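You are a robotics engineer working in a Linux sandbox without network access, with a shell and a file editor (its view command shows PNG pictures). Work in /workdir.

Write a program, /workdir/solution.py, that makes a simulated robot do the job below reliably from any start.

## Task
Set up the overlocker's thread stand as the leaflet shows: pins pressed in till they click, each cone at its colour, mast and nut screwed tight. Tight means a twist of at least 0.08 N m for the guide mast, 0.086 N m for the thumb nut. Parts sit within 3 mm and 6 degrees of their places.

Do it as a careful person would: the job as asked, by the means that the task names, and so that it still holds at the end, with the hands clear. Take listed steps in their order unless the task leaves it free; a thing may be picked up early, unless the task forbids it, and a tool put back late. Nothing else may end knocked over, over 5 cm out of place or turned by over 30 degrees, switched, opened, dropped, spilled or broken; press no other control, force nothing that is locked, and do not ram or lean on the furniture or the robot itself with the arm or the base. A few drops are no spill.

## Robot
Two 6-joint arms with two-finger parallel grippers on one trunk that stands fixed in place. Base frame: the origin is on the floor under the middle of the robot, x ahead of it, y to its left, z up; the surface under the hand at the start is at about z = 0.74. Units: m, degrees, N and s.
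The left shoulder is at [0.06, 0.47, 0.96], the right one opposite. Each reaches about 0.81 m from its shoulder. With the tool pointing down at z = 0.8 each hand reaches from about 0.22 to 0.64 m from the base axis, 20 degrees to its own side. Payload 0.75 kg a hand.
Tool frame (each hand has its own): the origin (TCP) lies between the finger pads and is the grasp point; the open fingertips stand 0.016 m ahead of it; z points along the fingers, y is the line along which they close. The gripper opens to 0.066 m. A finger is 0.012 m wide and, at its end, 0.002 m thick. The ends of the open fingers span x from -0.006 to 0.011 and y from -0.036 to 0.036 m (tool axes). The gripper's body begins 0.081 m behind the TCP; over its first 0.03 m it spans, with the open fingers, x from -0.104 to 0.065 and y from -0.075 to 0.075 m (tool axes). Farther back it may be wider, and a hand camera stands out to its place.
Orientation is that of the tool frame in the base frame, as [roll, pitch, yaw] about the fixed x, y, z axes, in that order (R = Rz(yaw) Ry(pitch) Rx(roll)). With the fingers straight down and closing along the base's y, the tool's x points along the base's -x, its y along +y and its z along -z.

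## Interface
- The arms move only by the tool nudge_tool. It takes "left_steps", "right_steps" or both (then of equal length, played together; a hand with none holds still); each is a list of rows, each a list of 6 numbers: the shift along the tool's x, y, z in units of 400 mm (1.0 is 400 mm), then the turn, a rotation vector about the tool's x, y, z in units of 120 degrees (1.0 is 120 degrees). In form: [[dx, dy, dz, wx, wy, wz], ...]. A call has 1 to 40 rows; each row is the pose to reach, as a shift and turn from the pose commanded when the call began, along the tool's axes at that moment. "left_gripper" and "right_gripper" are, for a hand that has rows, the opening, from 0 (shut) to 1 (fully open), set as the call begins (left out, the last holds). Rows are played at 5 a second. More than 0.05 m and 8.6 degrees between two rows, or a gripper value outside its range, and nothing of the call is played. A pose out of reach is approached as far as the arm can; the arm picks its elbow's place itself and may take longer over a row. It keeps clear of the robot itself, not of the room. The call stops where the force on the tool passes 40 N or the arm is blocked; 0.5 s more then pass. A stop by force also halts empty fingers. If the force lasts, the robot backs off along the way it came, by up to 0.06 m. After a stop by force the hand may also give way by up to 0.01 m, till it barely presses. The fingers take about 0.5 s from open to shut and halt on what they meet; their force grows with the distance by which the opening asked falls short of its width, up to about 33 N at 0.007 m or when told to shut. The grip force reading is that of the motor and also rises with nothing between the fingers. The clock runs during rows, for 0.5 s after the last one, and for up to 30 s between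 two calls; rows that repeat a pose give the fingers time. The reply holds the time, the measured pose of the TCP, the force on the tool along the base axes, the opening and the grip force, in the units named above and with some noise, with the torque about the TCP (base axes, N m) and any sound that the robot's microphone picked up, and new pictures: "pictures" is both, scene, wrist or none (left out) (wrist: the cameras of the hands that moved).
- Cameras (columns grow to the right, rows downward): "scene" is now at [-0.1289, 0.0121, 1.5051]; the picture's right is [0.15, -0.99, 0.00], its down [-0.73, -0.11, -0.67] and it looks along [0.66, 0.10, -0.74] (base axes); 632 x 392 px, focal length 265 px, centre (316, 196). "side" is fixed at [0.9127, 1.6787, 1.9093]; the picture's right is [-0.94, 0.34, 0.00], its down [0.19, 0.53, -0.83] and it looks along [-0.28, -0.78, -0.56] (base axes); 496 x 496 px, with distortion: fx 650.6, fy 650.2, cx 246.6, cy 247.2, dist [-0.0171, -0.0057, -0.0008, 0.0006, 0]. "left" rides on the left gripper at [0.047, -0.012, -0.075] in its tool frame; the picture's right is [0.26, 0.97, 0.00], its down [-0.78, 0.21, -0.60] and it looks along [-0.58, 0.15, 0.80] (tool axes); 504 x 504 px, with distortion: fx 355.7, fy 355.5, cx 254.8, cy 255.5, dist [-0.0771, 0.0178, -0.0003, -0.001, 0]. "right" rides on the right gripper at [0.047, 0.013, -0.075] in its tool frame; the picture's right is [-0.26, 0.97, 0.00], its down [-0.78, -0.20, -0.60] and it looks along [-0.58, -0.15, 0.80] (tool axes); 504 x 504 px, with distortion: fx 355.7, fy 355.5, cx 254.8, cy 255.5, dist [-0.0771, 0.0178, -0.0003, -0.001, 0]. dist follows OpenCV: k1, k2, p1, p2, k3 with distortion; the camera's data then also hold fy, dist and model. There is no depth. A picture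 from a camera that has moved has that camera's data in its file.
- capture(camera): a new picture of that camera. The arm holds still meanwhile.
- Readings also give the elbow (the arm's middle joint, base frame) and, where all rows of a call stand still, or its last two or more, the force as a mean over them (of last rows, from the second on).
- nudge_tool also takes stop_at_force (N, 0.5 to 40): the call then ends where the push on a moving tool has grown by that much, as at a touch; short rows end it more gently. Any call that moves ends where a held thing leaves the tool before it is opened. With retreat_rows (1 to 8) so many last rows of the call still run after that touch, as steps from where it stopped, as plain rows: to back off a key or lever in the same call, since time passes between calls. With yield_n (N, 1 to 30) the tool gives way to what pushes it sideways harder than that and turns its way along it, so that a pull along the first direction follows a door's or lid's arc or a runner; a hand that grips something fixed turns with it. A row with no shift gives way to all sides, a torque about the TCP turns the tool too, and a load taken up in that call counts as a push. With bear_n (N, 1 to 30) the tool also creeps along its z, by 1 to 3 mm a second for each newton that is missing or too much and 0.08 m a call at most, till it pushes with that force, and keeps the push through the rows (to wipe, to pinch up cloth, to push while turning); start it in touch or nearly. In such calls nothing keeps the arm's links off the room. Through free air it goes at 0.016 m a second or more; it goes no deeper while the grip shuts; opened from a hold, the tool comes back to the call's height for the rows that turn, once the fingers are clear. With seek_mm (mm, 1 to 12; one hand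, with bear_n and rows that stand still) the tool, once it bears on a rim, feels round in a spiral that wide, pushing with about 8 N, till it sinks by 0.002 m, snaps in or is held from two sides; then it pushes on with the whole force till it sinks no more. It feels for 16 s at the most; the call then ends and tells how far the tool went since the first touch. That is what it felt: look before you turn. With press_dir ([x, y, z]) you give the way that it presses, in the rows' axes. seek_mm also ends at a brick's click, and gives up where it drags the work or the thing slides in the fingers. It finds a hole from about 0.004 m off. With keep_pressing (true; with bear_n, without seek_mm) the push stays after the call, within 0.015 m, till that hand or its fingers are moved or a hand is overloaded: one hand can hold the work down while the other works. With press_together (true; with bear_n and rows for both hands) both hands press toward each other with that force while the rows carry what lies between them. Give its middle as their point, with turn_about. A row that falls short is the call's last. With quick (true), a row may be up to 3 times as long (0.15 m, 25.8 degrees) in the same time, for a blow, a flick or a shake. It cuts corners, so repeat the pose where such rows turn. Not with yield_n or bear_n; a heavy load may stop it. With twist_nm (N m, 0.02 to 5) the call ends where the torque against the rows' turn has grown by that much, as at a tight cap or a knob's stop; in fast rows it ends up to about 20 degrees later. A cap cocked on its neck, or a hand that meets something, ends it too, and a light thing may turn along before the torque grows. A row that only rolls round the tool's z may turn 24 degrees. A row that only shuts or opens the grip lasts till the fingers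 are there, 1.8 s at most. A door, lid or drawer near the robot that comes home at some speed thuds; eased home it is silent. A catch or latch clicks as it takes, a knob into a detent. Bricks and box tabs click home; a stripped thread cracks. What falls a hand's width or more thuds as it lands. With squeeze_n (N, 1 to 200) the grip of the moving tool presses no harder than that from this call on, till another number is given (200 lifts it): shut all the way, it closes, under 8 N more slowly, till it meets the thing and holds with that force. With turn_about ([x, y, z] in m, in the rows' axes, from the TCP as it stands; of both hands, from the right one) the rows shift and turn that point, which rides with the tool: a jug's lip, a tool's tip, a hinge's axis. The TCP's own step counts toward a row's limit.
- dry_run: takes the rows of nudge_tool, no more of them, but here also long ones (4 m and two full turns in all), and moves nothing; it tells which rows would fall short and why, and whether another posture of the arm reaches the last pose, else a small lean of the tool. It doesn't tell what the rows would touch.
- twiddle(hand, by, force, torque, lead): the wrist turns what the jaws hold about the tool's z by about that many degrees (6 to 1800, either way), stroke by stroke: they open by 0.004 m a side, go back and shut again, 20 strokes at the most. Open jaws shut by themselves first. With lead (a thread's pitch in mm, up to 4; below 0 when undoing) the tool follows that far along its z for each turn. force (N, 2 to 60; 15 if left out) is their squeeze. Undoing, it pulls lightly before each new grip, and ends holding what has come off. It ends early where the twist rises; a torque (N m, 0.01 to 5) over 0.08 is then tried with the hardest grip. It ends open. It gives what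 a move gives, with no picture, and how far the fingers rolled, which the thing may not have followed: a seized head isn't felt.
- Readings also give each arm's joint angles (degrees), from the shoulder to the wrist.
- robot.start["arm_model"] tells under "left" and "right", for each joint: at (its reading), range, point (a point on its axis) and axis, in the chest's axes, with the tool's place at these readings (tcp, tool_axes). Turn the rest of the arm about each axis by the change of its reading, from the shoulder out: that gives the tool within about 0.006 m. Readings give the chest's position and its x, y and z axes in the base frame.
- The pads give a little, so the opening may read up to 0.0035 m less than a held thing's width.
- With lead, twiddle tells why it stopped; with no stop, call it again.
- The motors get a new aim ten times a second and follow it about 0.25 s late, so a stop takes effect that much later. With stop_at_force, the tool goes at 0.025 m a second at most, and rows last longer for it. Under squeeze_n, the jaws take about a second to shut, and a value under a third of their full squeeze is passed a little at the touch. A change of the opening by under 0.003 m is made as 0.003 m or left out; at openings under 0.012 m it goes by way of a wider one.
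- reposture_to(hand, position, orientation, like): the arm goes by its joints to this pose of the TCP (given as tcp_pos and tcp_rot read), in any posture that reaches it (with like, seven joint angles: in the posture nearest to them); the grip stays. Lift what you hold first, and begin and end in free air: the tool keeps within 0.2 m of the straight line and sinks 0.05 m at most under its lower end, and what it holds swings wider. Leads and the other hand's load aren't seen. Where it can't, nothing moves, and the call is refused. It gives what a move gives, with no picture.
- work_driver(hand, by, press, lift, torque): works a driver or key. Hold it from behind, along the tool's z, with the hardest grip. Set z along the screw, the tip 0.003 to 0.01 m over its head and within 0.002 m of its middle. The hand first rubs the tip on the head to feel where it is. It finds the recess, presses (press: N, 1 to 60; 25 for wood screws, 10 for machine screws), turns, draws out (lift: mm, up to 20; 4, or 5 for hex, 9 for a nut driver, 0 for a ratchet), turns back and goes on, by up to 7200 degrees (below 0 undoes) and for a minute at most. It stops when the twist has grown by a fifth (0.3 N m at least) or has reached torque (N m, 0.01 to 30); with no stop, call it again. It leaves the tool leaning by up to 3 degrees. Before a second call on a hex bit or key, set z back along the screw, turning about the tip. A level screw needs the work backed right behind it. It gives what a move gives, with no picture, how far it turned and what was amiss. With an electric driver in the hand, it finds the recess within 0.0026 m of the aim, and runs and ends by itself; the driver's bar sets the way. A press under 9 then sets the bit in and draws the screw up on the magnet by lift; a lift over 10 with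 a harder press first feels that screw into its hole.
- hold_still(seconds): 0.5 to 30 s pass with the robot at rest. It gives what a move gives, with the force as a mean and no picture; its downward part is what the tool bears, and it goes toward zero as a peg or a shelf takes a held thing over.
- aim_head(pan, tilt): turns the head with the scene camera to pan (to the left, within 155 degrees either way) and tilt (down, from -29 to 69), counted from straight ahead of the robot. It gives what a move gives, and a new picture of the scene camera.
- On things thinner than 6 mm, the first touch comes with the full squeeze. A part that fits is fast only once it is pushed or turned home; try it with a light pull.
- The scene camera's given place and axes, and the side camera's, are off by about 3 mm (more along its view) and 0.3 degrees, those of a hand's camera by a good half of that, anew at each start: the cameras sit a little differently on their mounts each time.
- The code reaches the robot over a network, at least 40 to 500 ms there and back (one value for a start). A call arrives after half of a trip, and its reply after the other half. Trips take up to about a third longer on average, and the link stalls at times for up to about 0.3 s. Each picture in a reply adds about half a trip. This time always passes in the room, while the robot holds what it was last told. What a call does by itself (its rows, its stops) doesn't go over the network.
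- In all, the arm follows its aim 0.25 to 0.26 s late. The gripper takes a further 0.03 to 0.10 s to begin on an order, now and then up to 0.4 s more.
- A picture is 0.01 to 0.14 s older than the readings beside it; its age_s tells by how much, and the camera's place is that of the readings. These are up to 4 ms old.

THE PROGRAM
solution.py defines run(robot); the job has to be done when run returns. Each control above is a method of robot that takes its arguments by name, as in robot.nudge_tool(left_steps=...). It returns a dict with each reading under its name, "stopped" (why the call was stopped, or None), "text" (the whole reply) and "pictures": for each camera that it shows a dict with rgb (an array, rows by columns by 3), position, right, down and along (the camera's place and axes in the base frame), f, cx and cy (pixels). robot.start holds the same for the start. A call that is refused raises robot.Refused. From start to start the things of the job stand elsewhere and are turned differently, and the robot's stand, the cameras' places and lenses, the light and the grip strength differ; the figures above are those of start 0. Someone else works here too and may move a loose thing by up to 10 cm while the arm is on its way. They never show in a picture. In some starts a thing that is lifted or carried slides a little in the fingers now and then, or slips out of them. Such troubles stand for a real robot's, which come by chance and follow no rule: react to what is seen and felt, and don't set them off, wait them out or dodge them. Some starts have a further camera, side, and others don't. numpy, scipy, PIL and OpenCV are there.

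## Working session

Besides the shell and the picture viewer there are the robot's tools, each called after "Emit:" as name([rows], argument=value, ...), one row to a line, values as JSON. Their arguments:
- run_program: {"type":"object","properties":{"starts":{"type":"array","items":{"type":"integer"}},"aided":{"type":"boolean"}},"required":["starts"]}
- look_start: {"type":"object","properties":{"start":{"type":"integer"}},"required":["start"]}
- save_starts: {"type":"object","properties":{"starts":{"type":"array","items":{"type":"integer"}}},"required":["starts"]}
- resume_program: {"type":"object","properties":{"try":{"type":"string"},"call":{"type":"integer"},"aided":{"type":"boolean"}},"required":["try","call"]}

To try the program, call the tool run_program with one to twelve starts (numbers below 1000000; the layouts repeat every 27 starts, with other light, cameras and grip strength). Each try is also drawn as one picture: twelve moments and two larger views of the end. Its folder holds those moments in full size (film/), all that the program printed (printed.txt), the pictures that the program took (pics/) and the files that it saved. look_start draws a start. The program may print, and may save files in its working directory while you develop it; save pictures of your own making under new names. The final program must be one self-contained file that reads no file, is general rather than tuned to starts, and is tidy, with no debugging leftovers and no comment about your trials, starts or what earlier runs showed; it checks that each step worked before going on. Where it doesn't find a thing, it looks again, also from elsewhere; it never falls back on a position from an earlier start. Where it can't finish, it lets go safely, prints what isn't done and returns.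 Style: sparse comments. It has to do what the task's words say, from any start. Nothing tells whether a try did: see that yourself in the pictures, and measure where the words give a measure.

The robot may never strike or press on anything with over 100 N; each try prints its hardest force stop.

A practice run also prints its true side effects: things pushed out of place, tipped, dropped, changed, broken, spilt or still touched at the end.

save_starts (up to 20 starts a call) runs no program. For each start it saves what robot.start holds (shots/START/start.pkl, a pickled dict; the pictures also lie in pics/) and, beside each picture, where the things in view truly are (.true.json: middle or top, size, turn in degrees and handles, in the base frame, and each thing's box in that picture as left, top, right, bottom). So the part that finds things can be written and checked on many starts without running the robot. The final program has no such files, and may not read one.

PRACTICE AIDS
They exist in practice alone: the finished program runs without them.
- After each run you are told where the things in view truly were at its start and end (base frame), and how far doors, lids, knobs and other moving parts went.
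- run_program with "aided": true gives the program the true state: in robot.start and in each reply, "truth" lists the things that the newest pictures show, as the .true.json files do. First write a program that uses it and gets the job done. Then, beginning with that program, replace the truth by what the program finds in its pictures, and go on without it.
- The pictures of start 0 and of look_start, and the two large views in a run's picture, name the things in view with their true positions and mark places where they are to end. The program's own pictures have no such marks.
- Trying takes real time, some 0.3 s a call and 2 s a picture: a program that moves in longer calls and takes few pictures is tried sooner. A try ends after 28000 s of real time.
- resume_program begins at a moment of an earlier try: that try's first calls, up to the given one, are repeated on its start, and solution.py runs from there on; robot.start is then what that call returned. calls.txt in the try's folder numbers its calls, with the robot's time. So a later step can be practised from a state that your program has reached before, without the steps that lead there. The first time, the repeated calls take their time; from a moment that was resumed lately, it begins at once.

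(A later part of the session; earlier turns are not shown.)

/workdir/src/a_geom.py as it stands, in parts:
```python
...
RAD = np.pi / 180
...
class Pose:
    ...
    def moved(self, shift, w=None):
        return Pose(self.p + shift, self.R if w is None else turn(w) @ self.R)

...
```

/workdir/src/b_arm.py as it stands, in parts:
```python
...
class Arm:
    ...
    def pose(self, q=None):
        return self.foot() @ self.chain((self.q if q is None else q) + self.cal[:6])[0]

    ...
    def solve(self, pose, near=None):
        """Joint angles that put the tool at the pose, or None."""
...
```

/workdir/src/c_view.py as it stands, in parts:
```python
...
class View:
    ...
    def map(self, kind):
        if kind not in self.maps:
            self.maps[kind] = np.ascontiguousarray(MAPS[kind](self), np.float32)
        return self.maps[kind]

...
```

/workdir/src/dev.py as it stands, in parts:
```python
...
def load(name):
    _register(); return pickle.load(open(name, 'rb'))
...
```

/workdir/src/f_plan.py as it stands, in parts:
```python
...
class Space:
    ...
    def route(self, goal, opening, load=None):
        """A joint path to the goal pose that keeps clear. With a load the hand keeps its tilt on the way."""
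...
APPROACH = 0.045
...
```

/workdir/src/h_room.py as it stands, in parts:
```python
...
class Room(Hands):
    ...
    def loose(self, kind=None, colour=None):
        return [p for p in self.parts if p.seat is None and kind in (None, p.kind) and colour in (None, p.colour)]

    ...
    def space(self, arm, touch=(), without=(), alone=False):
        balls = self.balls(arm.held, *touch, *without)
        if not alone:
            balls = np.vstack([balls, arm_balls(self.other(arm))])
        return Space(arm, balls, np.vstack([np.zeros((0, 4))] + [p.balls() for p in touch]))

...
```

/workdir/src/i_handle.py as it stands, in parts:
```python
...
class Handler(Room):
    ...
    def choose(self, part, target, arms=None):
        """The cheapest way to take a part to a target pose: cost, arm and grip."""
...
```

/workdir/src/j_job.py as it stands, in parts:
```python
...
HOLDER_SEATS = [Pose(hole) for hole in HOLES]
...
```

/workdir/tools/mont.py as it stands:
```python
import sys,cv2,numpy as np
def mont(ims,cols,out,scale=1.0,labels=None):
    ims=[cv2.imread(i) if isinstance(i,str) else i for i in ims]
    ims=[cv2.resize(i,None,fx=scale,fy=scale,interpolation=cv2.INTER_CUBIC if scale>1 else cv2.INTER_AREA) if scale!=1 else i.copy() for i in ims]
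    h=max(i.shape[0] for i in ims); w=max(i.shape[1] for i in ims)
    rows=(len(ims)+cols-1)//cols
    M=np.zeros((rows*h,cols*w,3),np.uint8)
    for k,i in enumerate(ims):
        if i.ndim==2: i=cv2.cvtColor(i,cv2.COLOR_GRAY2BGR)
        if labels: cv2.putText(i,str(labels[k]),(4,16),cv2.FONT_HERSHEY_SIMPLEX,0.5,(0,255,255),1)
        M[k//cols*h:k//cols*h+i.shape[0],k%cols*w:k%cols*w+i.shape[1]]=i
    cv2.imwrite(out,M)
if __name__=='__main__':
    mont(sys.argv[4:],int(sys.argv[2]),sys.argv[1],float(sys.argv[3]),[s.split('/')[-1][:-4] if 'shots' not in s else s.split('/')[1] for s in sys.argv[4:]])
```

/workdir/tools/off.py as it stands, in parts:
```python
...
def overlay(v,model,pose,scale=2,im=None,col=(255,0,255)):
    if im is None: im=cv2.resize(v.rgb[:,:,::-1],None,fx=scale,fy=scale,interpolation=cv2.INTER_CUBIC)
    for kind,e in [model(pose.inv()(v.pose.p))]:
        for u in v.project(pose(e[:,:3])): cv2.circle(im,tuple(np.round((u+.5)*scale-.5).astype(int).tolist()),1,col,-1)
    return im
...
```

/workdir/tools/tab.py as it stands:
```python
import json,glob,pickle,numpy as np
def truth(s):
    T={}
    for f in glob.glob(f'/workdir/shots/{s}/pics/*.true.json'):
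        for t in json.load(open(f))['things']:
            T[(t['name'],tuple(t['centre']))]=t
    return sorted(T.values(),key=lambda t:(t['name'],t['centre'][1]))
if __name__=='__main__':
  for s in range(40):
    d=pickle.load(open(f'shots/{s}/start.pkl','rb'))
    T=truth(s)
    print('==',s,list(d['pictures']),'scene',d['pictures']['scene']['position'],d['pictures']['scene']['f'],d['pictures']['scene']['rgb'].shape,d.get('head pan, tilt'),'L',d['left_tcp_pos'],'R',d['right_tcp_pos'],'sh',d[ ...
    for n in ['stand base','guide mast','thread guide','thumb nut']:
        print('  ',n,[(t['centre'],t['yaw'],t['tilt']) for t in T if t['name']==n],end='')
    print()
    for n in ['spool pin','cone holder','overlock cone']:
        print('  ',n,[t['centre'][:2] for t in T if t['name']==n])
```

```bash
cd /workdir && cat src/i_handle.py src/j_job.py tools/j1.py tools/j2.py build.sh o.sh oo.sh tools/kv.py tools/off.py
```

```text
# ---------------------------------------------------------------- picking and placing

def first(option):
    return option[0]


class Handler(Room):
    """Picks parts up and sets them down."""

    def choose(self, part, target, arms=None):
        """The cheapest way to take a part to a target pose: cost, arm and grip."""
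        how, best = HANDLING[part.kind], (np.inf, None, None)
        for arm in arms or self.arms:
            here, there = self.space(arm, touch=[part], alone=True), self.space(arm, without=[part], alone=True)
            for cost, grip in sorted(grips(part.kind), key=first):
                if cost < best[0]:
                    extra, tool = best_turn(here, part.kind, grip, part.pose, how.lift)
                    if target and cost + extra < best[0]:
                        extra += best_turn(there, part.kind, grip, target, how.drop + 0.02)[0]
                    if cost + extra < best[0]:
                        best = cost + extra, arm, part.pose.inv() @ tool
        return best

    def post(self, arm, points, other=None, opening=OPEN, without=(), pitch=45 * RAD):
        """Takes a hand to where its camera sees the points well. Returns whether there is such a place."""
        screens = np.vstack([self.balls(*without), arm_balls(self.other(arm))])
        pose = self.space(arm).viewpoint(points, 0.19, opening, screens, other, pitch)
        if pose:
            self.move(arm, pose, opening)
        return bool(pose)

    def pick(self, arm, part, grip):
        how, views = HANDLING[part.kind], []
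        ready = grip.moved(-grip.axis * APPROACH)
        if part.kind in ("mast", "pin", "guide"):
            points = part.pose(np.linspace(grip(PAD), grip(PAD) - UP * min(0.04, how.height), 3))
            if self.post(arm, points, (part.pose @ ready)(arm.mount.p), OPEN, [part], 35 * RAD):
                views.append(self.look(arm))
        self.move(arm, part.pose @ ready, how.opening)
        views.append(self.look(arm))
        fit = locate(part, views, 0.01)
        note("pick", part, arm.name, "tilt", round(np.arccos(-grip.axis[2]) / RAD), fit and (fit.count, round(fit.share, 2), part.pose.to(fit.pose)[:3] * 1e3, against(self, part, fit.pose)))  #D
        keep(self, "pick", part, views, fit)  #D
        if not fit or fit.share < 0.45:
            raise Trouble(f"the {part} is not where it was")
        part.pose = fit.pose
        tool = part.pose @ grip
        self.close_in(arm, tool)
        self.grip(arm, 0, 7, squeeze_n=how.squeeze)
        note("  gripped", arm.opening, self.reply[arm.name + "_grasp_force"], (arm.pose()(PAD) - tool(PAD)) * 1e3)  #D
        if abs(arm.opening + 0.001 - how.width) > 0.004:
            self.release(arm, how.opening)
            raise Trouble(f"the {part} is not in the fingers")
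        arm.held, arm.hold = part, arm.pose().inv() @ part.pose
        arm.hold.p[1] -= arm.hold(grip(PAD))[1]
        part.seat = None
        self.line(arm, arm.pose().moved(part.pose.axis * how.lift), 0.008)
        self.check_hold(arm)

    def close_in(self, arm, tool, point=PAD):
        for back in (0.022, 0.009):
            self.line(arm, tool.moved(-tool.axis * back), 0.008)
        self.creep(arm, point, tool(point), tool.axis)

    def check_hold(self, arm):
        if abs(arm.opening + 0.001 - HANDLING[arm.held.kind].width) > 0.004:
            part, arm.held = arm.held, None
            raise Trouble(f"the {part} has slipped out of the fingers")

    def release(self, arm, opening):
        self.grip(arm, opening, 3)
        arm.held = None
        tool = arm.pose()
        self.line(arm, tool.moved(-tool.axis * APPROACH))

    def look_both(self, arm, watcher, anchor):
        """Views of the working hand and the watching one, each shifted so that it sees the anchor in its known place."""
        views = [self.look(a) for a in (arm, watcher) if a]
        model = anchor.above(0.1) if anchor.kind == "mast" else anchor.model
        for view in views:
            fit = Fit(model, [view], anchor.pose, np.r_[[0.0015] * 3, [0.001] * 3], (6, 3, 2.5))
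            note("    anchor", view.arm.name, fit.count, round(fit.share, 2), (fit.pose.p - anchor.pose.p) * 1e3)  #D
            if fit.count > 15:
                view.pose = anchor.pose @ fit.pose.inv() @ view.pose
        return views

    def measure_hold(self, arm, views):
        """Finds how the held part lies in the fingers: it may have slid, or swung about their closing line."""
        part, tool = arm.held, arm.pose()
        pivot = tool.R[:, 1]
        swing, along = np.r_[cross(pivot, part.pose.p - tool(PAD)), pivot], np.r_[unit(cross(pivot, UP)), 0, 0, 0]
        step = 0.001 / max(HANDLING[part.kind].height, 0.04)
        changes = lattice((swing, 8 * step, step), (along, 0.003, 0.001), (Z, 0.008, 0.002), (np.r_[pivot, 0, 0, 0], 0.002, 0.001))
        fit = Fit(part.model, views, search(part.model, views, part.pose, changes)[0], np.r_[[0.003] * 3, [0.05] * 3], (4, 3, 2.5))
        note("  held", fit.count, round(fit.share, 2), part.pose.to(fit.pose)[:3] * 1e3, part.pose.to(fit.pose)[3:] / RAD, against(self, part, fit.pose))  #D
        keep(self, "held", part, views, fit)  #D
        if fit.share > 0.35:
            part.pose, arm.hold = fit.pose, tool.inv() @ fit.pose
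        return fit

    def measure_lean(self, pin, views):
        """A pin has some play in its hole."""
        model, leans = pin.above(0.016), lattice((ROLL, 0.05, 0.008), (PITCH, 0.05, 0.008))
        upright = Pose(pin.pose.p, self.base.pose.R)
        fit = Fit(model, views, search(model, views, upright, leans)[0], np.r_[[0.0003] * 3, [0.03] * 3], (3, 2.5))
        note("  lean", fit.count, round(fit.share, 2), upright.to(fit.pose)[:3] * 1e3, upright.to(fit.pose)[3:] / RAD, against(self, pin, fit.pose))  #D
        keep(self, "lean", pin, views, fit)  #D
        return fit.pose if fit.count > 12 else upright

    def bring(self, arm, target, height):
        """Carries the held part to a height over the target, and returns the target turned to suit the hand."""
        kind = arm.held.kind
        cost, tool = best_turn(self.space(arm, alone=True), kind, arm.hold.inv(), target, height)
        if cost == np.inf:
            raise Trouble(f"the {arm.held} can't be brought to its place")
        self.move(arm, tool.moved(UP * height))
        self.check_hold(arm)
        return tool @ arm.hold

    def thread(self, arm, seat, anchor, pin=None):
        """Lowers the held part into or over its place, far enough to be guided by it. Returns the seat's pose."""
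        part, how = arm.held, HANDLING[arm.held.kind]
        target = self.bring(arm, self.base.pose @ seat, how.drop + 0.022)
        entry = target.moved(UP * how.drop)
        points = entry.p + np.outer([-0.005, 0.005, 0.015], UP)
        watcher = self.other(arm)
        if not self.post(watcher, points, arm.camera().p, OPEN, [part, anchor, pin, *self.seated("mast").values()][:4 if part.kind in ("guide", "nut") else 3], 30 * RAD):
            watcher = None

        def over(height):
            self.line(arm, entry.moved(UP * height) @ arm.hold.inv(), 0.008)

        def measure():
            views = self.look_both(arm, watcher, anchor)
            self.measure_hold(arm, views)
            if pin:
                entry.p = self.measure_lean(pin, views)(UP * 0.09)

        measure()
        for attempt in range(8):
            over(0.01)
            measure()
            if part.pose.lean < 2.5 * RAD:
                offset = np.r_[self.rng.normal(0, 0.0003 * (attempt // 2), 2), 0]
                depth = self.creep(arm, arm.hold.p, entry.p + offset, -UP, 0.004)
                self.check_hold(arm)
                note("  try", attempt, (part.pose.p - entry.p) * 1e3, arm.force)  #D
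                if depth > 0.0027:
                    return target
                self.line(arm, arm.pose().moved(UP * 0.018), 0.008)
                measure()
            over(0.022)
        raise Trouble(f"the {part} won't go into its place")

    def push(self, arm, force, rows=3):
        """Leans on the fingers from where the arm is."""
        return self.play({arm: [arm.q - arm.lag(arm.q, arm.way) + arm.give(arm.q, force)] * rows})

    def relax(self, arm):
        self.play({arm: [arm.q - arm.lag(arm.q, 0)] * 2})


# ---------------------------------------------------------------- the job

MAST_SEAT = Pose(STUD)
GUIDE_SEAT = Pose(STUD + UP * 0.2)
NUT_SEAT = GUIDE_SEAT.moved(UP * GUIDE_TOP)
PIN_SEATS = [Pose(hole - UP * 0.014) for hole in HOLES]
HOLDER_SEATS = [Pose(hole) for hole in HOLES]
CONE_SEATS = [Pose(hole + UP * 0.003) for hole in HOLES]


class Job(Handler):
    def fetch(self, kind, colour, seat):
        """Picks up the handiest part of a kind for a seat, and returns the arm that holds it."""
        target = self.base.pose @ seat
        options = [(*self.choose(part, target), part) for part in self.loose(kind, colour)]
        cost, arm, grip, part = min(options, key=first, default=(np.inf, None, None, None))
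        note("fetch", kind, colour, [round(o[0], 1) for o in options], self.reply["clock"])  #D
        if cost == np.inf:
            raise Trouble(f"no {kind} can be taken to its place")
        self.pick(arm, part, grip)
        return arm

    def leave(self, arm, seat, slot=0):
        part = arm.held
        self.release(arm, HANDLING[part.kind].opening)
        part.seat, part.slot, part.pose = seat, slot, self.base.pose @ seat
        self.look(arm)  #D
        note("  left", part, against(self, part, part.pose))  #D

    def stand_mast(self):
        arm = self.fetch("mast", None, MAST_SEAT)
        target = self.thread(arm, MAST_SEAT, self.base)
        self.shift(arm, UP * (target.p[2] + 0.005 - arm.held.pose.p[2]), 3)
        self.leave(arm, MAST_SEAT)

    def screw(self, part, height, opening, squeeze):
        """Turns a part home in strokes of the upright hand, until the pads slip on it."""
        point = part.pose.p + UP * height
        arm = min(self.arms, key=lambda a: norm((point - a.shoulder)[:2]))
        tool = Pose(point, tool_axes(arm.heading(point), 0)) @ Pose(-PAD * [0, 1, 1])
        pivot, swing = PAD * [0, 1, 1], 150 * RAD
        self.go_home(self.other(arm))
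        self.move(arm, tool.moved(UP * 0.022), OPEN, [part])
        for stroke in range(10):
            self.roll(arm, -swing, 24 * RAD, **{arm.name + "_gripper": opening / OPEN})
            miss = arm.pose()(pivot) - point
            if norm(miss[:2]) > 0.002 or not -0.006 < miss[2] < 0.002:
                self.close_in(arm, tool @ Pose(R=rz(-swing)), pivot)
            self.grip(arm, 0, 6, squeeze_n=squeeze)
            width = arm.opening
            stopped = self.roll(arm, swing, 10 * RAD, twist_nm=0.12)
            q5 = round(arm.q[5] / RAD)  #D
            if stopped:
                self.roll(arm, 8 * RAD - arm.side * arm.q[5], 4 * RAD)
            twist = self.reply[arm.name + "_moment"][2]
            note("  stroke", stroke, miss * 1e3, width, arm.opening, twist, q5, (arm.pose()(pivot) - point) * 1e3, bool(stopped))  #D
            self.grip(arm, opening, 2)
            self.look(arm)  #D
            note("    ", against(self, part, part.pose), [t["yaw"] for t in self.robot.truth if t["name"] in (NAME[part.kind], "thread guide")])  #D
            if stopped and twist > 0.14:
                break
        self.line(arm, arm.pose().moved(UP * 0.02))
        self.grip(arm, OPEN, 1)

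    def roll(self, arm, angle, step, **options):
        """Rolls the hand about its own axis to an angle of the last joint."""
        by = angle + arm.side * arm.q[5]
        n = int(abs(by) / step) + 1
        rows = [[0, 0, 0, 0, 0, by * min(k / n, 1) / (120 * RAD)] for k in range(1, n + 2)]
        stopped = self.take(self.robot.nudge_tool(**{arm.name + "_steps": rows}, **options))["stopped"]
        arm.aim = arm.aim @ Pose(R=rz(by))
        if stopped:
            arm.lose_aim()
        return stopped

    def press_pin(self, slot):
        seat = PIN_SEATS[slot]
        arm = self.fetch("pin", None, seat)
        target = self.thread(arm, seat, self.base)
        q = arm.q.copy()
        for force in (3, 6, 9, 12, 15, 18, 21):
            self.play({arm: [q - arm.lag(q, arm.way) + arm.give(q, -UP * force)] * 3})
            self.look(self.other(arm))  #D
            note("  press", force, (arm.held.pose.p - target.p) * 1e3, arm.force, heard(self.reply), against(self, arm.held, target))  #D
            if "snap" in self.reply["text"] or self.reply["stopped"]:
                break
        self.relax(arm)
        self.leave(arm, seat, slot)

    def slide_on(self, kind, colour, seat, anchor, slot=0):
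        arm = self.fetch(kind, colour, seat)
        target = self.thread(arm, seat, anchor, self.seated("pin")[slot] if kind == "holder" else None)
        short = 0.005 if kind == "nut" else 0.001
        self.line(arm, Pose(arm.pose().p + target.p + UP * short - arm.held.pose.p, arm.pose().R), 0.006, learn=False)
        note("  down", (arm.held.pose.p - target.p) * 1e3, arm.force)  #D
        self.leave(arm, seat, slot)


def main(robot):
    J = Job(robot); J.first_look(); checkpoint(J, 'look')
    say(remoteness(J.base.pose, J.arms))
    J.stand_mast(); checkpoint(J, 'stood')
    J.screw(J.seated('mast')[0], 0.1975, 0.036, 200); checkpoint(J, 'mast')
    for k in range(4):
        J.press_pin(k); checkpoint(J, f'pin{k}')
def main(robot):
    J = restore(robot, '027_start25/ck_pin3.pkl')
    for k, p in J.seated('pin').items(): p.seat = PIN_SEATS[k]
    J.set_base(J.base.pose)
    for k in range(4):
        J.slide_on('holder', None, HOLDER_SEATS[k], J.base, k); checkpoint(J, f'holder{k}')
    for k in range(4):
        J.slide_on('cone', COLOURS[k], CONE_SEATS[k], J.base, k); checkpoint(J, f'cone{k}')
    J.slide_on('guide', None, GUIDE_SEAT, J.seated('mast')[0]); checkpoint(J, 'guide')
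    J.slide_on('nut', None, NUT_SEAT, J.seated('guide')[0]); checkpoint(J, 'nut')
    J.screw(J.seated('nut')[0], 0.014, 0.046, 16); checkpoint(J, 'end')
#!/bin/bash
# no args: final (lines ending in #D stripped); args: dev build with experiment files
cd /workdir
if [ -z "$1" ]; then cat src/[a-z]_*.py | grep -v '#D$' > solution.py; else cat src/[a-z]_*.py src/dev.py "$@" > solution.py; fi
python3 -m py_compile solution.py && rm -rf __pycache__
#!/bin/bash
d=$(ls -d /workdir/runs/* | tail -1); [ -n "$1" ] && d=$(ls -d /workdir/runs/$1* | tail -1)
cat $d/out.txt | sed 's/stop=None//; s/\(left\|right\) : \[[^]]*\]//g; s/ \+/ /g' | cut -c1-${2:-360}
#!/bin/bash
# oo.sh run [width] : out.txt without creep lines
/workdir/o.sh $1 400 | grep -v "creep\|kept${3:+\|$3}" | sed 's/np.float64//g; s/array//g' | cut -c1-${2:-200}
"""kv.py run k [k..] : kept views with the fitted model, cropped"""
import sys; sys.path.insert(0,'/workdir/tools')
from off import *
ims=[]; S=int(os.environ.get('S',150)); Z_=int(os.environ.get('Z',3))
for k in sys.argv[2:]:
    tag,part,views,fit=load(glob.glob(f'/workdir/runs/{sys.argv[1]}*/k{int(k):03d}.pkl')[0])
    pose=fit.pose if fit else part.pose
    for v in views:
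        c=v.project(pose([0,0,float(os.environ.get('H',0.02))])).round().astype(int); c=np.clip(c,S//2,504-S//2)
        raw=cv2.resize(v.rgb[:,:,::-1],None,fx=Z_,fy=Z_,interpolation=cv2.INTER_CUBIC); im=overlay(v,part.model,pose,Z_,raw.copy())
        for i in ((raw,im) if os.environ.get('RAW') else (im,)):
            ims.append(i[(c[1]-S//2)*Z_:(c[1]+S//2)*Z_,(c[0]-S//2)*Z_:(c[0]+S//2)*Z_][::-1,::-1])
mont(ims,int(os.environ.get('N',4)),'/workdir/v/a.png',1)
"""offline: from off import * gives the program's names"""
import glob,os,sys,pickle
sys.path.insert(0,'/workdir/tools')
os.makedirs('/tmp/off',exist_ok=True); _c=os.getcwd(); os.chdir('/tmp/off')
for _f in sorted(glob.glob('/workdir/src/[a-z]_*.py'))+['/workdir/src/dev.py']:
    exec(compile(open(_f).read(),_f,'exec'))
os.chdir(_c); _out=sys.stdout
from mont import mont
from tab import truth
def use(*fs):
    for f in fs: exec(compile(open(f).read(),f,'exec'),globals())
    return globals()
class Replay:
    class Refused(Exception): pass
    def __init__(s,run): s.L=pickle.load(open(f'/workdir/runs/{run}/log.pkl','rb')); s.start=s.L[0]['reply']; s.n=0
    def __getattr__(s,name):
        def g(**kw):
            s.n+=1; assert s.L[s.n]['call']==name,(s.n,name,s.L[s.n]['call']); return s.L[s.n]['reply']
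        return g
def grid(v,o,ex,ey,nx,ny,res,major=0.01):
    """rectified view on a plane with a grid; centre at o"""
    gx,gy=np.meshgrid(np.arange(-nx,nx)*res,-np.arange(-ny,ny)*res)
    u=v.project(np.array(o)+gx[...,None]*ex+gy[...,None]*ey).astype(np.float32)
    im=cv2.remap(v.rgb[:,:,::-1],u[...,0],u[...,1],cv2.INTER_CUBIC)
    m=int(round(major/res))
    im[ny%m::m,::4]=(255,160,0); im[::4,nx%m::m]=(255,160,0); im[ny,::2]=(0,255,0); im[::2,nx]=(0,255,0)
    return im
def overlay(v,model,pose,scale=2,im=None,col=(255,0,255)):
    if im is None: im=cv2.resize(v.rgb[:,:,::-1],None,fx=scale,fy=scale,interpolation=cv2.INTER_CUBIC)
    for kind,e in [model(pose.inv()(v.pose.p))]:
        for u in v.project(pose(e[:,:3])): cv2.circle(im,tuple(np.round((u+.5)*scale-.5).astype(int).tolist()),1,col,-1)
    return im
def gam(im,g=.55): return (255*(im/255.)**g).astype(np.uint8)
def elev(v,p,nx,ny,res,major=.01):
    d=unit(np.r_[(np.array(p)-v.pose.p)[:2],0]); return grid(v,p,cross(d,UP),UP,nx,ny,res,major)
```

View /workdir/v/lay.png

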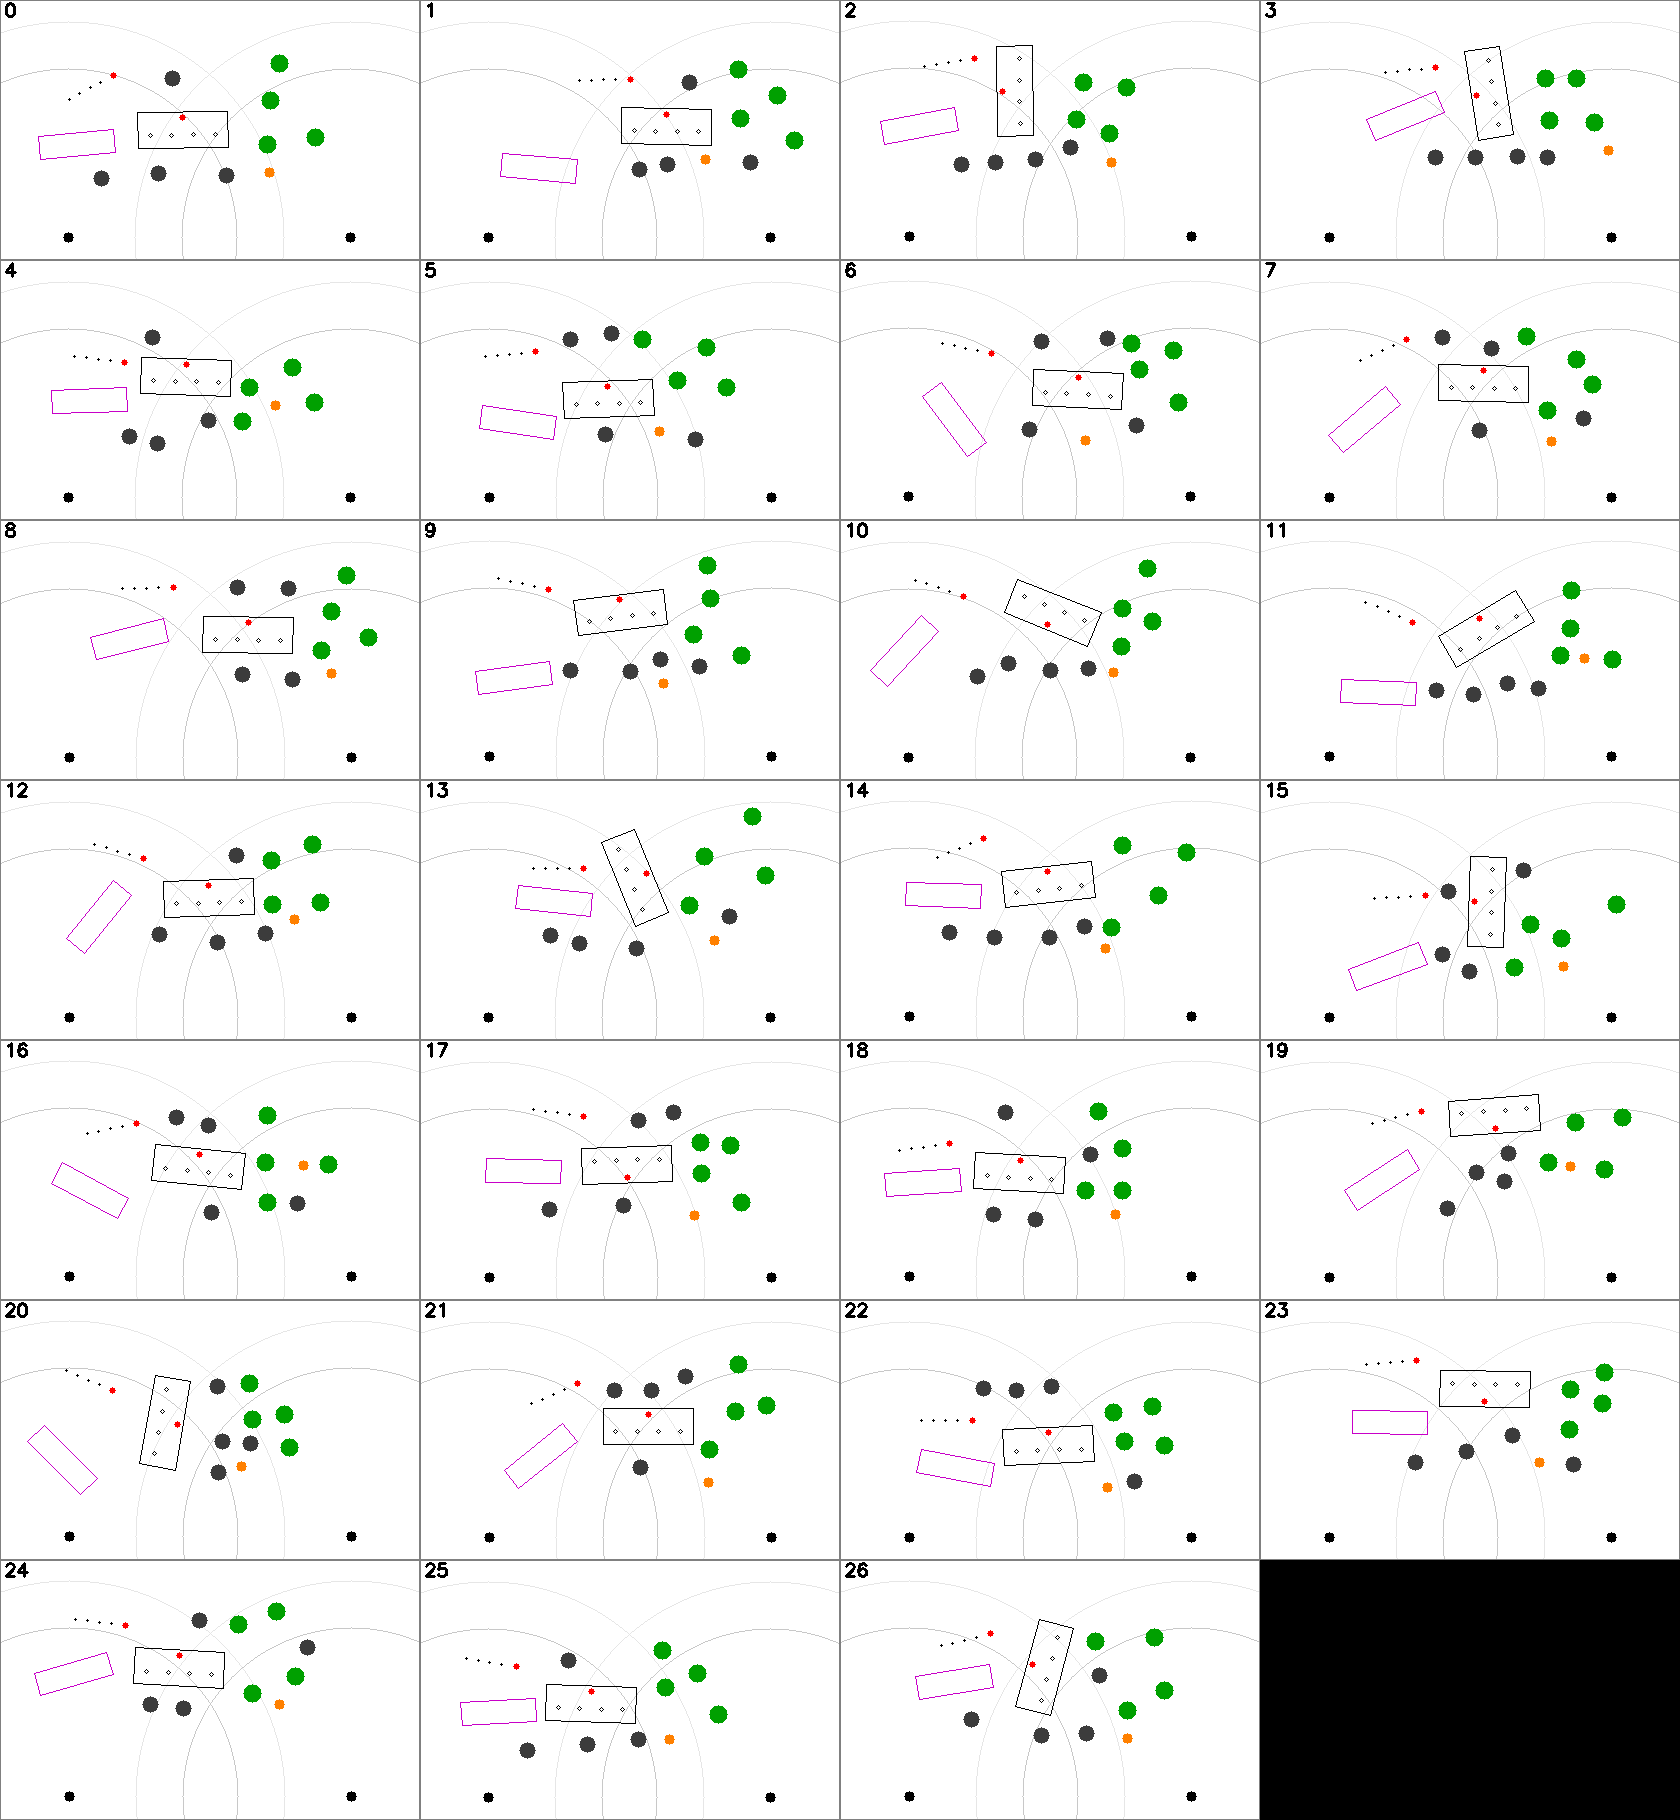

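```bash
cd /workdir && ./oo.sh 028 170 anchor | tail -62; ls runs/028_start25 | head -80 | tr '\n' ' '
```

```text
 lean 34 0.44 [-0.04 -0. 0.01] [ 0.34 2.35 -0.01] T:-1.6,-1.2,z0.0,tilt3/2.4
 held 96 0.84 [-0.12 0.12 -0.5 ] [-0.04 0.01 -0. ] T:-1.0,-0.6,z-0.6,tilt1/0.3
 lean 27 0.35 [-0.03 0.01 -0.02] [-2.01 2.93 0. ] T:-2.0,-3.1,z0.1,tilt3/3.6
 try 2 [ 2.81 -2.17 -0.81] [ 2.1 -1.1 15.2]
 held 92 0.81 [-0.06 -2.07 1.56] [-8.37 0.92 -0.17] T:0.0,-0.0,z-0.6,tilt9/9.4
 lean 37 0.47 [-0.05 -0.01 0. ] [ 1.11 1.32 -0.01] T:-0.8,-0.6,z0.0,tilt2/1.7
 held 100 0.88 [-0.17 -0.11 -0.29] [-0.23 -0.05 0. ] T:-0.2,-0.7,z-0.6,tilt1/0.2
 lean 34 0.44 [-0.03 0.01 0.02] [ 2.86 0.89 -0. ] T:-0.4,0.7,z0.0,tilt2/3.0
 try 3 [ 3.99 -2.85 0.06] [-5. 3.1 14.5]
 held 87 0.78 [0.24 0.49 0.88] [ 2.1 -0.44 0.01] T:0.1,-0.1,z-1.0,tilt3/1.8
 lean 33 0.42 [-0.04 0.02 0.02] [1.98 1.17 0.01] T:-0.7,0.0,z0.0,tilt2/2.3
 held 95 0.84 [-0.08 0.19 -0.61] [ 0.34 0.25 -0. ] T:-0.9,-0.5,z-0.7,tilt2/0.8
 lean 29 0.37 [-0.05 0.01 -0.01] [ 0.68 1.4 -0. ] T:-0.8,-1.0,z0.0,tilt2/1.6
 try 4 [-0.89 1.28 -5.69] [ 0.7 -0.5 3.8]
 down [ 0.55 -0.61 1.24] [ 0.9 -1.9 5.1]
 left holder T:-0.8,-1.5,z0.0,tilt0/0.0
CHECKPOINT holder0 453 720.8
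fetch holder None [(2.3), (2.4), (3.1)] 720.8
pick holder left tilt 15 (52, (0.79), ([ 0.06, -0.01, 0.5 ]), 'T:-1.4,0.2,z-0.8,tilt0/0.0')
 gripped 0.0363 14.0 [ 1.31 -0.52 -0.33]
 held 101 0.85 [0.31 0.19 0.12] [ 0.05 -0.98 -0.03] T:0.2,-0.4,z-0.3,tilt1/1.4
 lean 50 0.63 [-0.02 0.01 -0. ] [-0.28 -0.2 -0. ] T:-0.1,-0.8,z0.0,tilt0/0.3
 held 93 0.78 [ 0.06 0.28 -0.1 ] [ 0.45 -0.1 0.01] T:-0.5,-0.2,z-0.1,tilt1/1.1
 lean 30 0.38 [0. 0.01 0. ] [ 1.2 0.32 -0. ] T:-0.5,0.4,z0.0,tilt0/1.2
 try 0 [ 0.39 -1.51 -3.57] [-3.5 6. 2.5]
 down [1.3 0.12 4.94] [-3. 0.8 13. ]
 left holder T:0.7,-0.5,z0.0,tilt0/0.0
CHECKPOINT holder1 483 777.4
fetch holder None [(2.3), (2.7)] 777.4
pick holder left tilt 5 (62, (0.94), ([0.19, 0.28, 0.45]), 'T:-0.8,-1.8,z-0.2,tilt0/0.0')
 gripped 0.037 13.4 [ 0.32 -0.58 -1.4 ]
 held 85 0.75 [ 1.52 -0.53 -0.12] [-0.19 -0.57 -0. ] T:0.2,-1.1,z-0.7,tilt0/0.5
 lean 32 0.41 [-0.03 0.02 -0.03] [-1.86 -0.56 0. ] T:0.7,-2.1,z0.1,tilt0/1.9
 held 86 0.76 [-0.15 0.05 -0. ] [-0.2 0.01 0. ] T:0.0,-0.2,z-0.2,tilt1/0.5
 lean 26 0.34 [-0.01 -0.01 0.03] [2.63 0.57 0. ] T:-0.2,1.5,z0.0,tilt0/2.7
 try 0 [ 1.85 -3.7 0.31] [ 1.8 -2.4 10.7]
 held 85 0.75 [-0.39 0.47 0.7 ] [ 1.55 1.87 -0.03] T:0.5,-0.4,z-0.8,tilt3/2.1
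 lean 29 0.39 [ 0.05 -0.03 -0.04] [-3.01 -0.67 -0.01] T:0.7,-3.9,z0.1,tilt2/3.1
 held 90 0.79 [-0.28 -0.1 -0.59] [ 0.05 0.41 -0. ] T:0.8,-0.3,z-0.6,tilt1/0.5
 lean 28 0.37 [-0.01 -0.01 -0.01] [1.58 0.7 0. ] T:-0.3,-0.3,z0.0,tilt2/1.7
 try 1 [ 0.65 -0.19 -3.44] [-0.5 1.4 3.5]
 down [0.69 0.83 3.58] [ 1.8 -3.4 3.3]
 left holder T:0.2,0.4,z0.0,tilt0/0.0
CHECKPOINT holder2 529 848.6
fetch holder None [(1.5)] 848.6
pick holder left tilt 15 None
Traceback (most recent call last):
 File "solution.py", line 1584, in run
 try: main(robot)
 ~~~~^^^^^^^
 File "solution.py", line 1617, in main
 J.slide_on('holder', None, HOLDER_SEATS[k], J.base, k); checkpoint(J, f'holder{k}')
 ~~~~~~~~~~^^^^^^^^^^^^^^^^^^^^^^^^^^^^^^^^^^^^^^^^^^^^
 File "solution.py", line 1531, in slide_on
 arm = self.fetch(kind, colour, seat)
 File "solution.py", line 1460, in fetch
 self.pick(arm, part, grip)
 ~~~~~~~~~^^^^^^^^^^^^^^^^^
 File "solution.py", line 1323, in pick
 raise Trouble(f"the {part} is not where it was")
sol.Trouble: the holder is not where it was

calls.txt ck_holder0.pkl ck_holder1.pkl ck_holder2.pkl film film.png k001.pkl k002.pkl k003.pkl k004.pkl k005.pkl k006.pkl k007.pkl k008.pkl k009.pkl k010.pkl k011.pkl k012.pkl k013.pkl k014.pkl k015.pkl k016.pkl k017.pkl k018.pkl k019.pkl k020.pkl k021.pkl k022.pkl k023.pkl k024.pkl k025.pkl k026.pkl k027.pkl k028.pkl k029.pkl k030.pkl k031.pkl k032.pkl k033.pkl k034.pkl k035.pkl k036.pkl out.txt pics printed.txt solution.py 
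```

```bash
cd /workdir && cat > /tmp/t1.py <<'E'
import sys; sys.path.insert(0,'/workdir/tools')
from off import *
ims=[]
for k in (3,5,20,22,36):
    tag,part,views,fit=load(f'/workdir/runs/028_start25/k{k:03d}.pkl')
    print(k,tag,part,len(views))
    for v in views:
        im=overlay(v,part.model,fit.pose if fit else part.pose,1)
        im[v.map('free')<0.5]=(im[v.map('free')<0.5]*0.6+[0,0,60]).astype(np.uint8)
        ims.append(im[::-1,::-1])
mont(ims,3,'/workdir/v/a.png',1)
E
python3 /tmp/t1.py
```

```text
3 lean pin 2
5 lean pin 2
20 held holder 2
22 pick holder 1
36 pick holder 1
```

View /workdir/v/a.png

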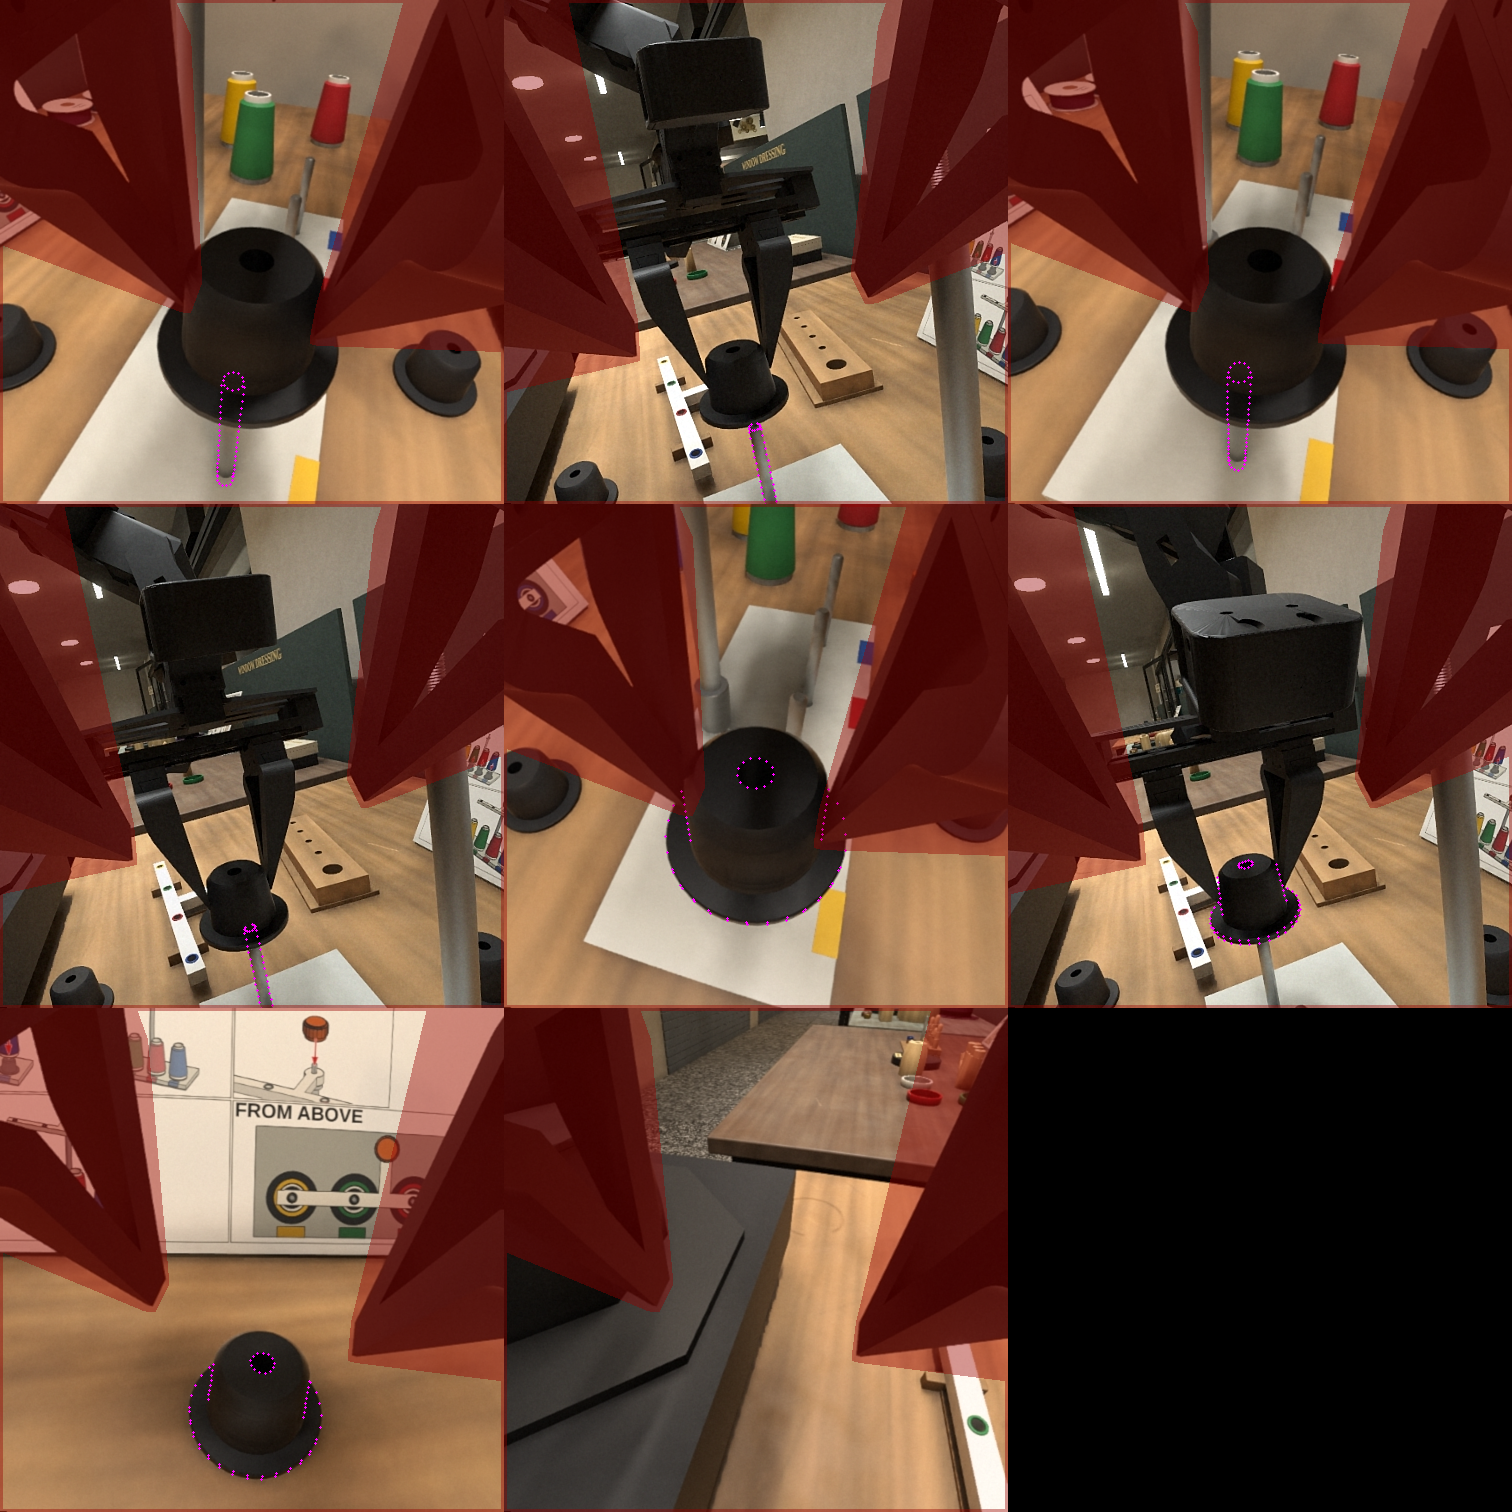

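```bash
cd /workdir && cat > /tmp/t1.py <<'E'
import sys; sys.path.insert(0,'/workdir/tools')
from off import *
tag,part,views,fit=load(f'/workdir/runs/028_start25/k036.pkl')
v=views[0]; print(part.pose.p, v.q/RAD, v.arm.pose(v.q).p, v.arm.pose(v.q).R, v.arm.aim.p, v.arm.aim.R, v.arm.bias/RAD)
J=load('/workdir/runs/028_start25/ck_holder2.pkl')
p=J.loose('holder')[0]
c,arm,grip=J.choose(p,J.base.pose@HOLDER_SEATS[3])
ready=p.pose@grip.moved(-grip.axis*APPROACH)
print(c,arm.name,ready.p,ready.R,arm.solve(ready)/RAD, arm.q/RAD)
path=J.space(arm).route(ready,0.058)
print(np.array(path)/RAD)
E
python3 /tmp/t1.py; tail -4 runs/028_start25/calls.txt | cut -c1-400
```

```text
[0.22 0.34 0.74] [ 32.29 -27.09 149.5  -10.4   67.53 124.31] [0.19 0.42 0.9 ] [[-0.01 -1.   -0.04]
 [-0.98 -0.    0.21]
 [-0.21  0.04 -0.98]] [0.22 0.34 0.81] [[ 0.24 -0.97 -0.1 ]
 [-0.93 -0.26  0.27]
 [-0.29  0.03 -0.96]] [[-0.56 -1.56 -1.05 -0.82  2.07  0.22]
 [ 0.23  0.25  0.12  0.22  0.05  0.27]]
1.501235633539006 left [0.22 0.33 0.82] [[ 0.3  -0.95 -0.08]
 [-0.92 -0.31  0.25]
 [-0.26 -0.   -0.97]] [ 46.43   4.83 139.27  -9.05  51.2  158.29] [53.21 29.86 91.15 -4.58 55.17 33.72]
[[ 54.33  28.86  90.65  -4.63  56.75  34.76]
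 [ 56.57  26.85  89.64  -4.72  59.91  36.85]
 [ 58.81  24.84  88.63  -4.82  63.07  38.93]
 [ 59.93  23.83  88.12  -4.87  64.65  39.98]
 [ 58.78  21.9   90.49  -5.12  64.75  43.21]
 [ 56.5   18.02  95.22  -5.62  64.94  49.68]
 [ 54.21  14.15  99.94  -6.12  65.13  56.15]
 [ 51.93  10.28 104.67  -6.62  65.32  62.62]
 [ 49.64   6.41 109.4   -7.13  65.51  69.09]
 [ 47.35   2.53 114.13  -7.63  65.7   75.56]
 [ 45.07  -1.34 118.85  -8.13  65.89  82.03]
 [ 42.78  -5.21 123.58  -8.63  66.08  88.5 ]
 [ 40.5   -9.09 128.31  -9.13  66.27  94.97]
 [ 38.21 -12.96 133.04  -9.64  66.46 101.44]
 [ 35.92 -16.83 137.76 -10.14  66.65 107.91]
 [ 33.64 -20.71 142.49 -10.64  66.85 114.38]
 [ 31.35 -24.58 147.22 -11.14  67.04 120.85]
 [ 29.07 -28.45 151.95 -11.64  67.23 127.32]
 [ 26.78 -32.33 156.68 -12.15  67.42 133.79]
 [ 25.64 -34.26 159.04 -12.4   67.51 137.03]
 [ 27.12 -31.47 157.63 -12.16  66.35 138.55]
 [ 30.09 -25.89 154.8  -11.68  64.02 141.58]
 [ 33.06 -20.3  151.98 -11.2   61.69 144.62]
 [ 36.03 -14.72 149.15 -10.72  59.36 147.66]
 [ 39.    -9.13 146.33 -10.24  57.03 150.69]
 [ 41.97  -3.55 143.5   -9.77  54.7  153.73]
 [ 44.94   2.04 140.68  -9.29  52.37 156.77]
 [ 46.43   4.83 139.27  -9.05  51.2  158.29]]
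529 848.8 s capture
530 856.1 s nudge_tool
531 857.1 s nudge_tool
532 857.3 s capture
```

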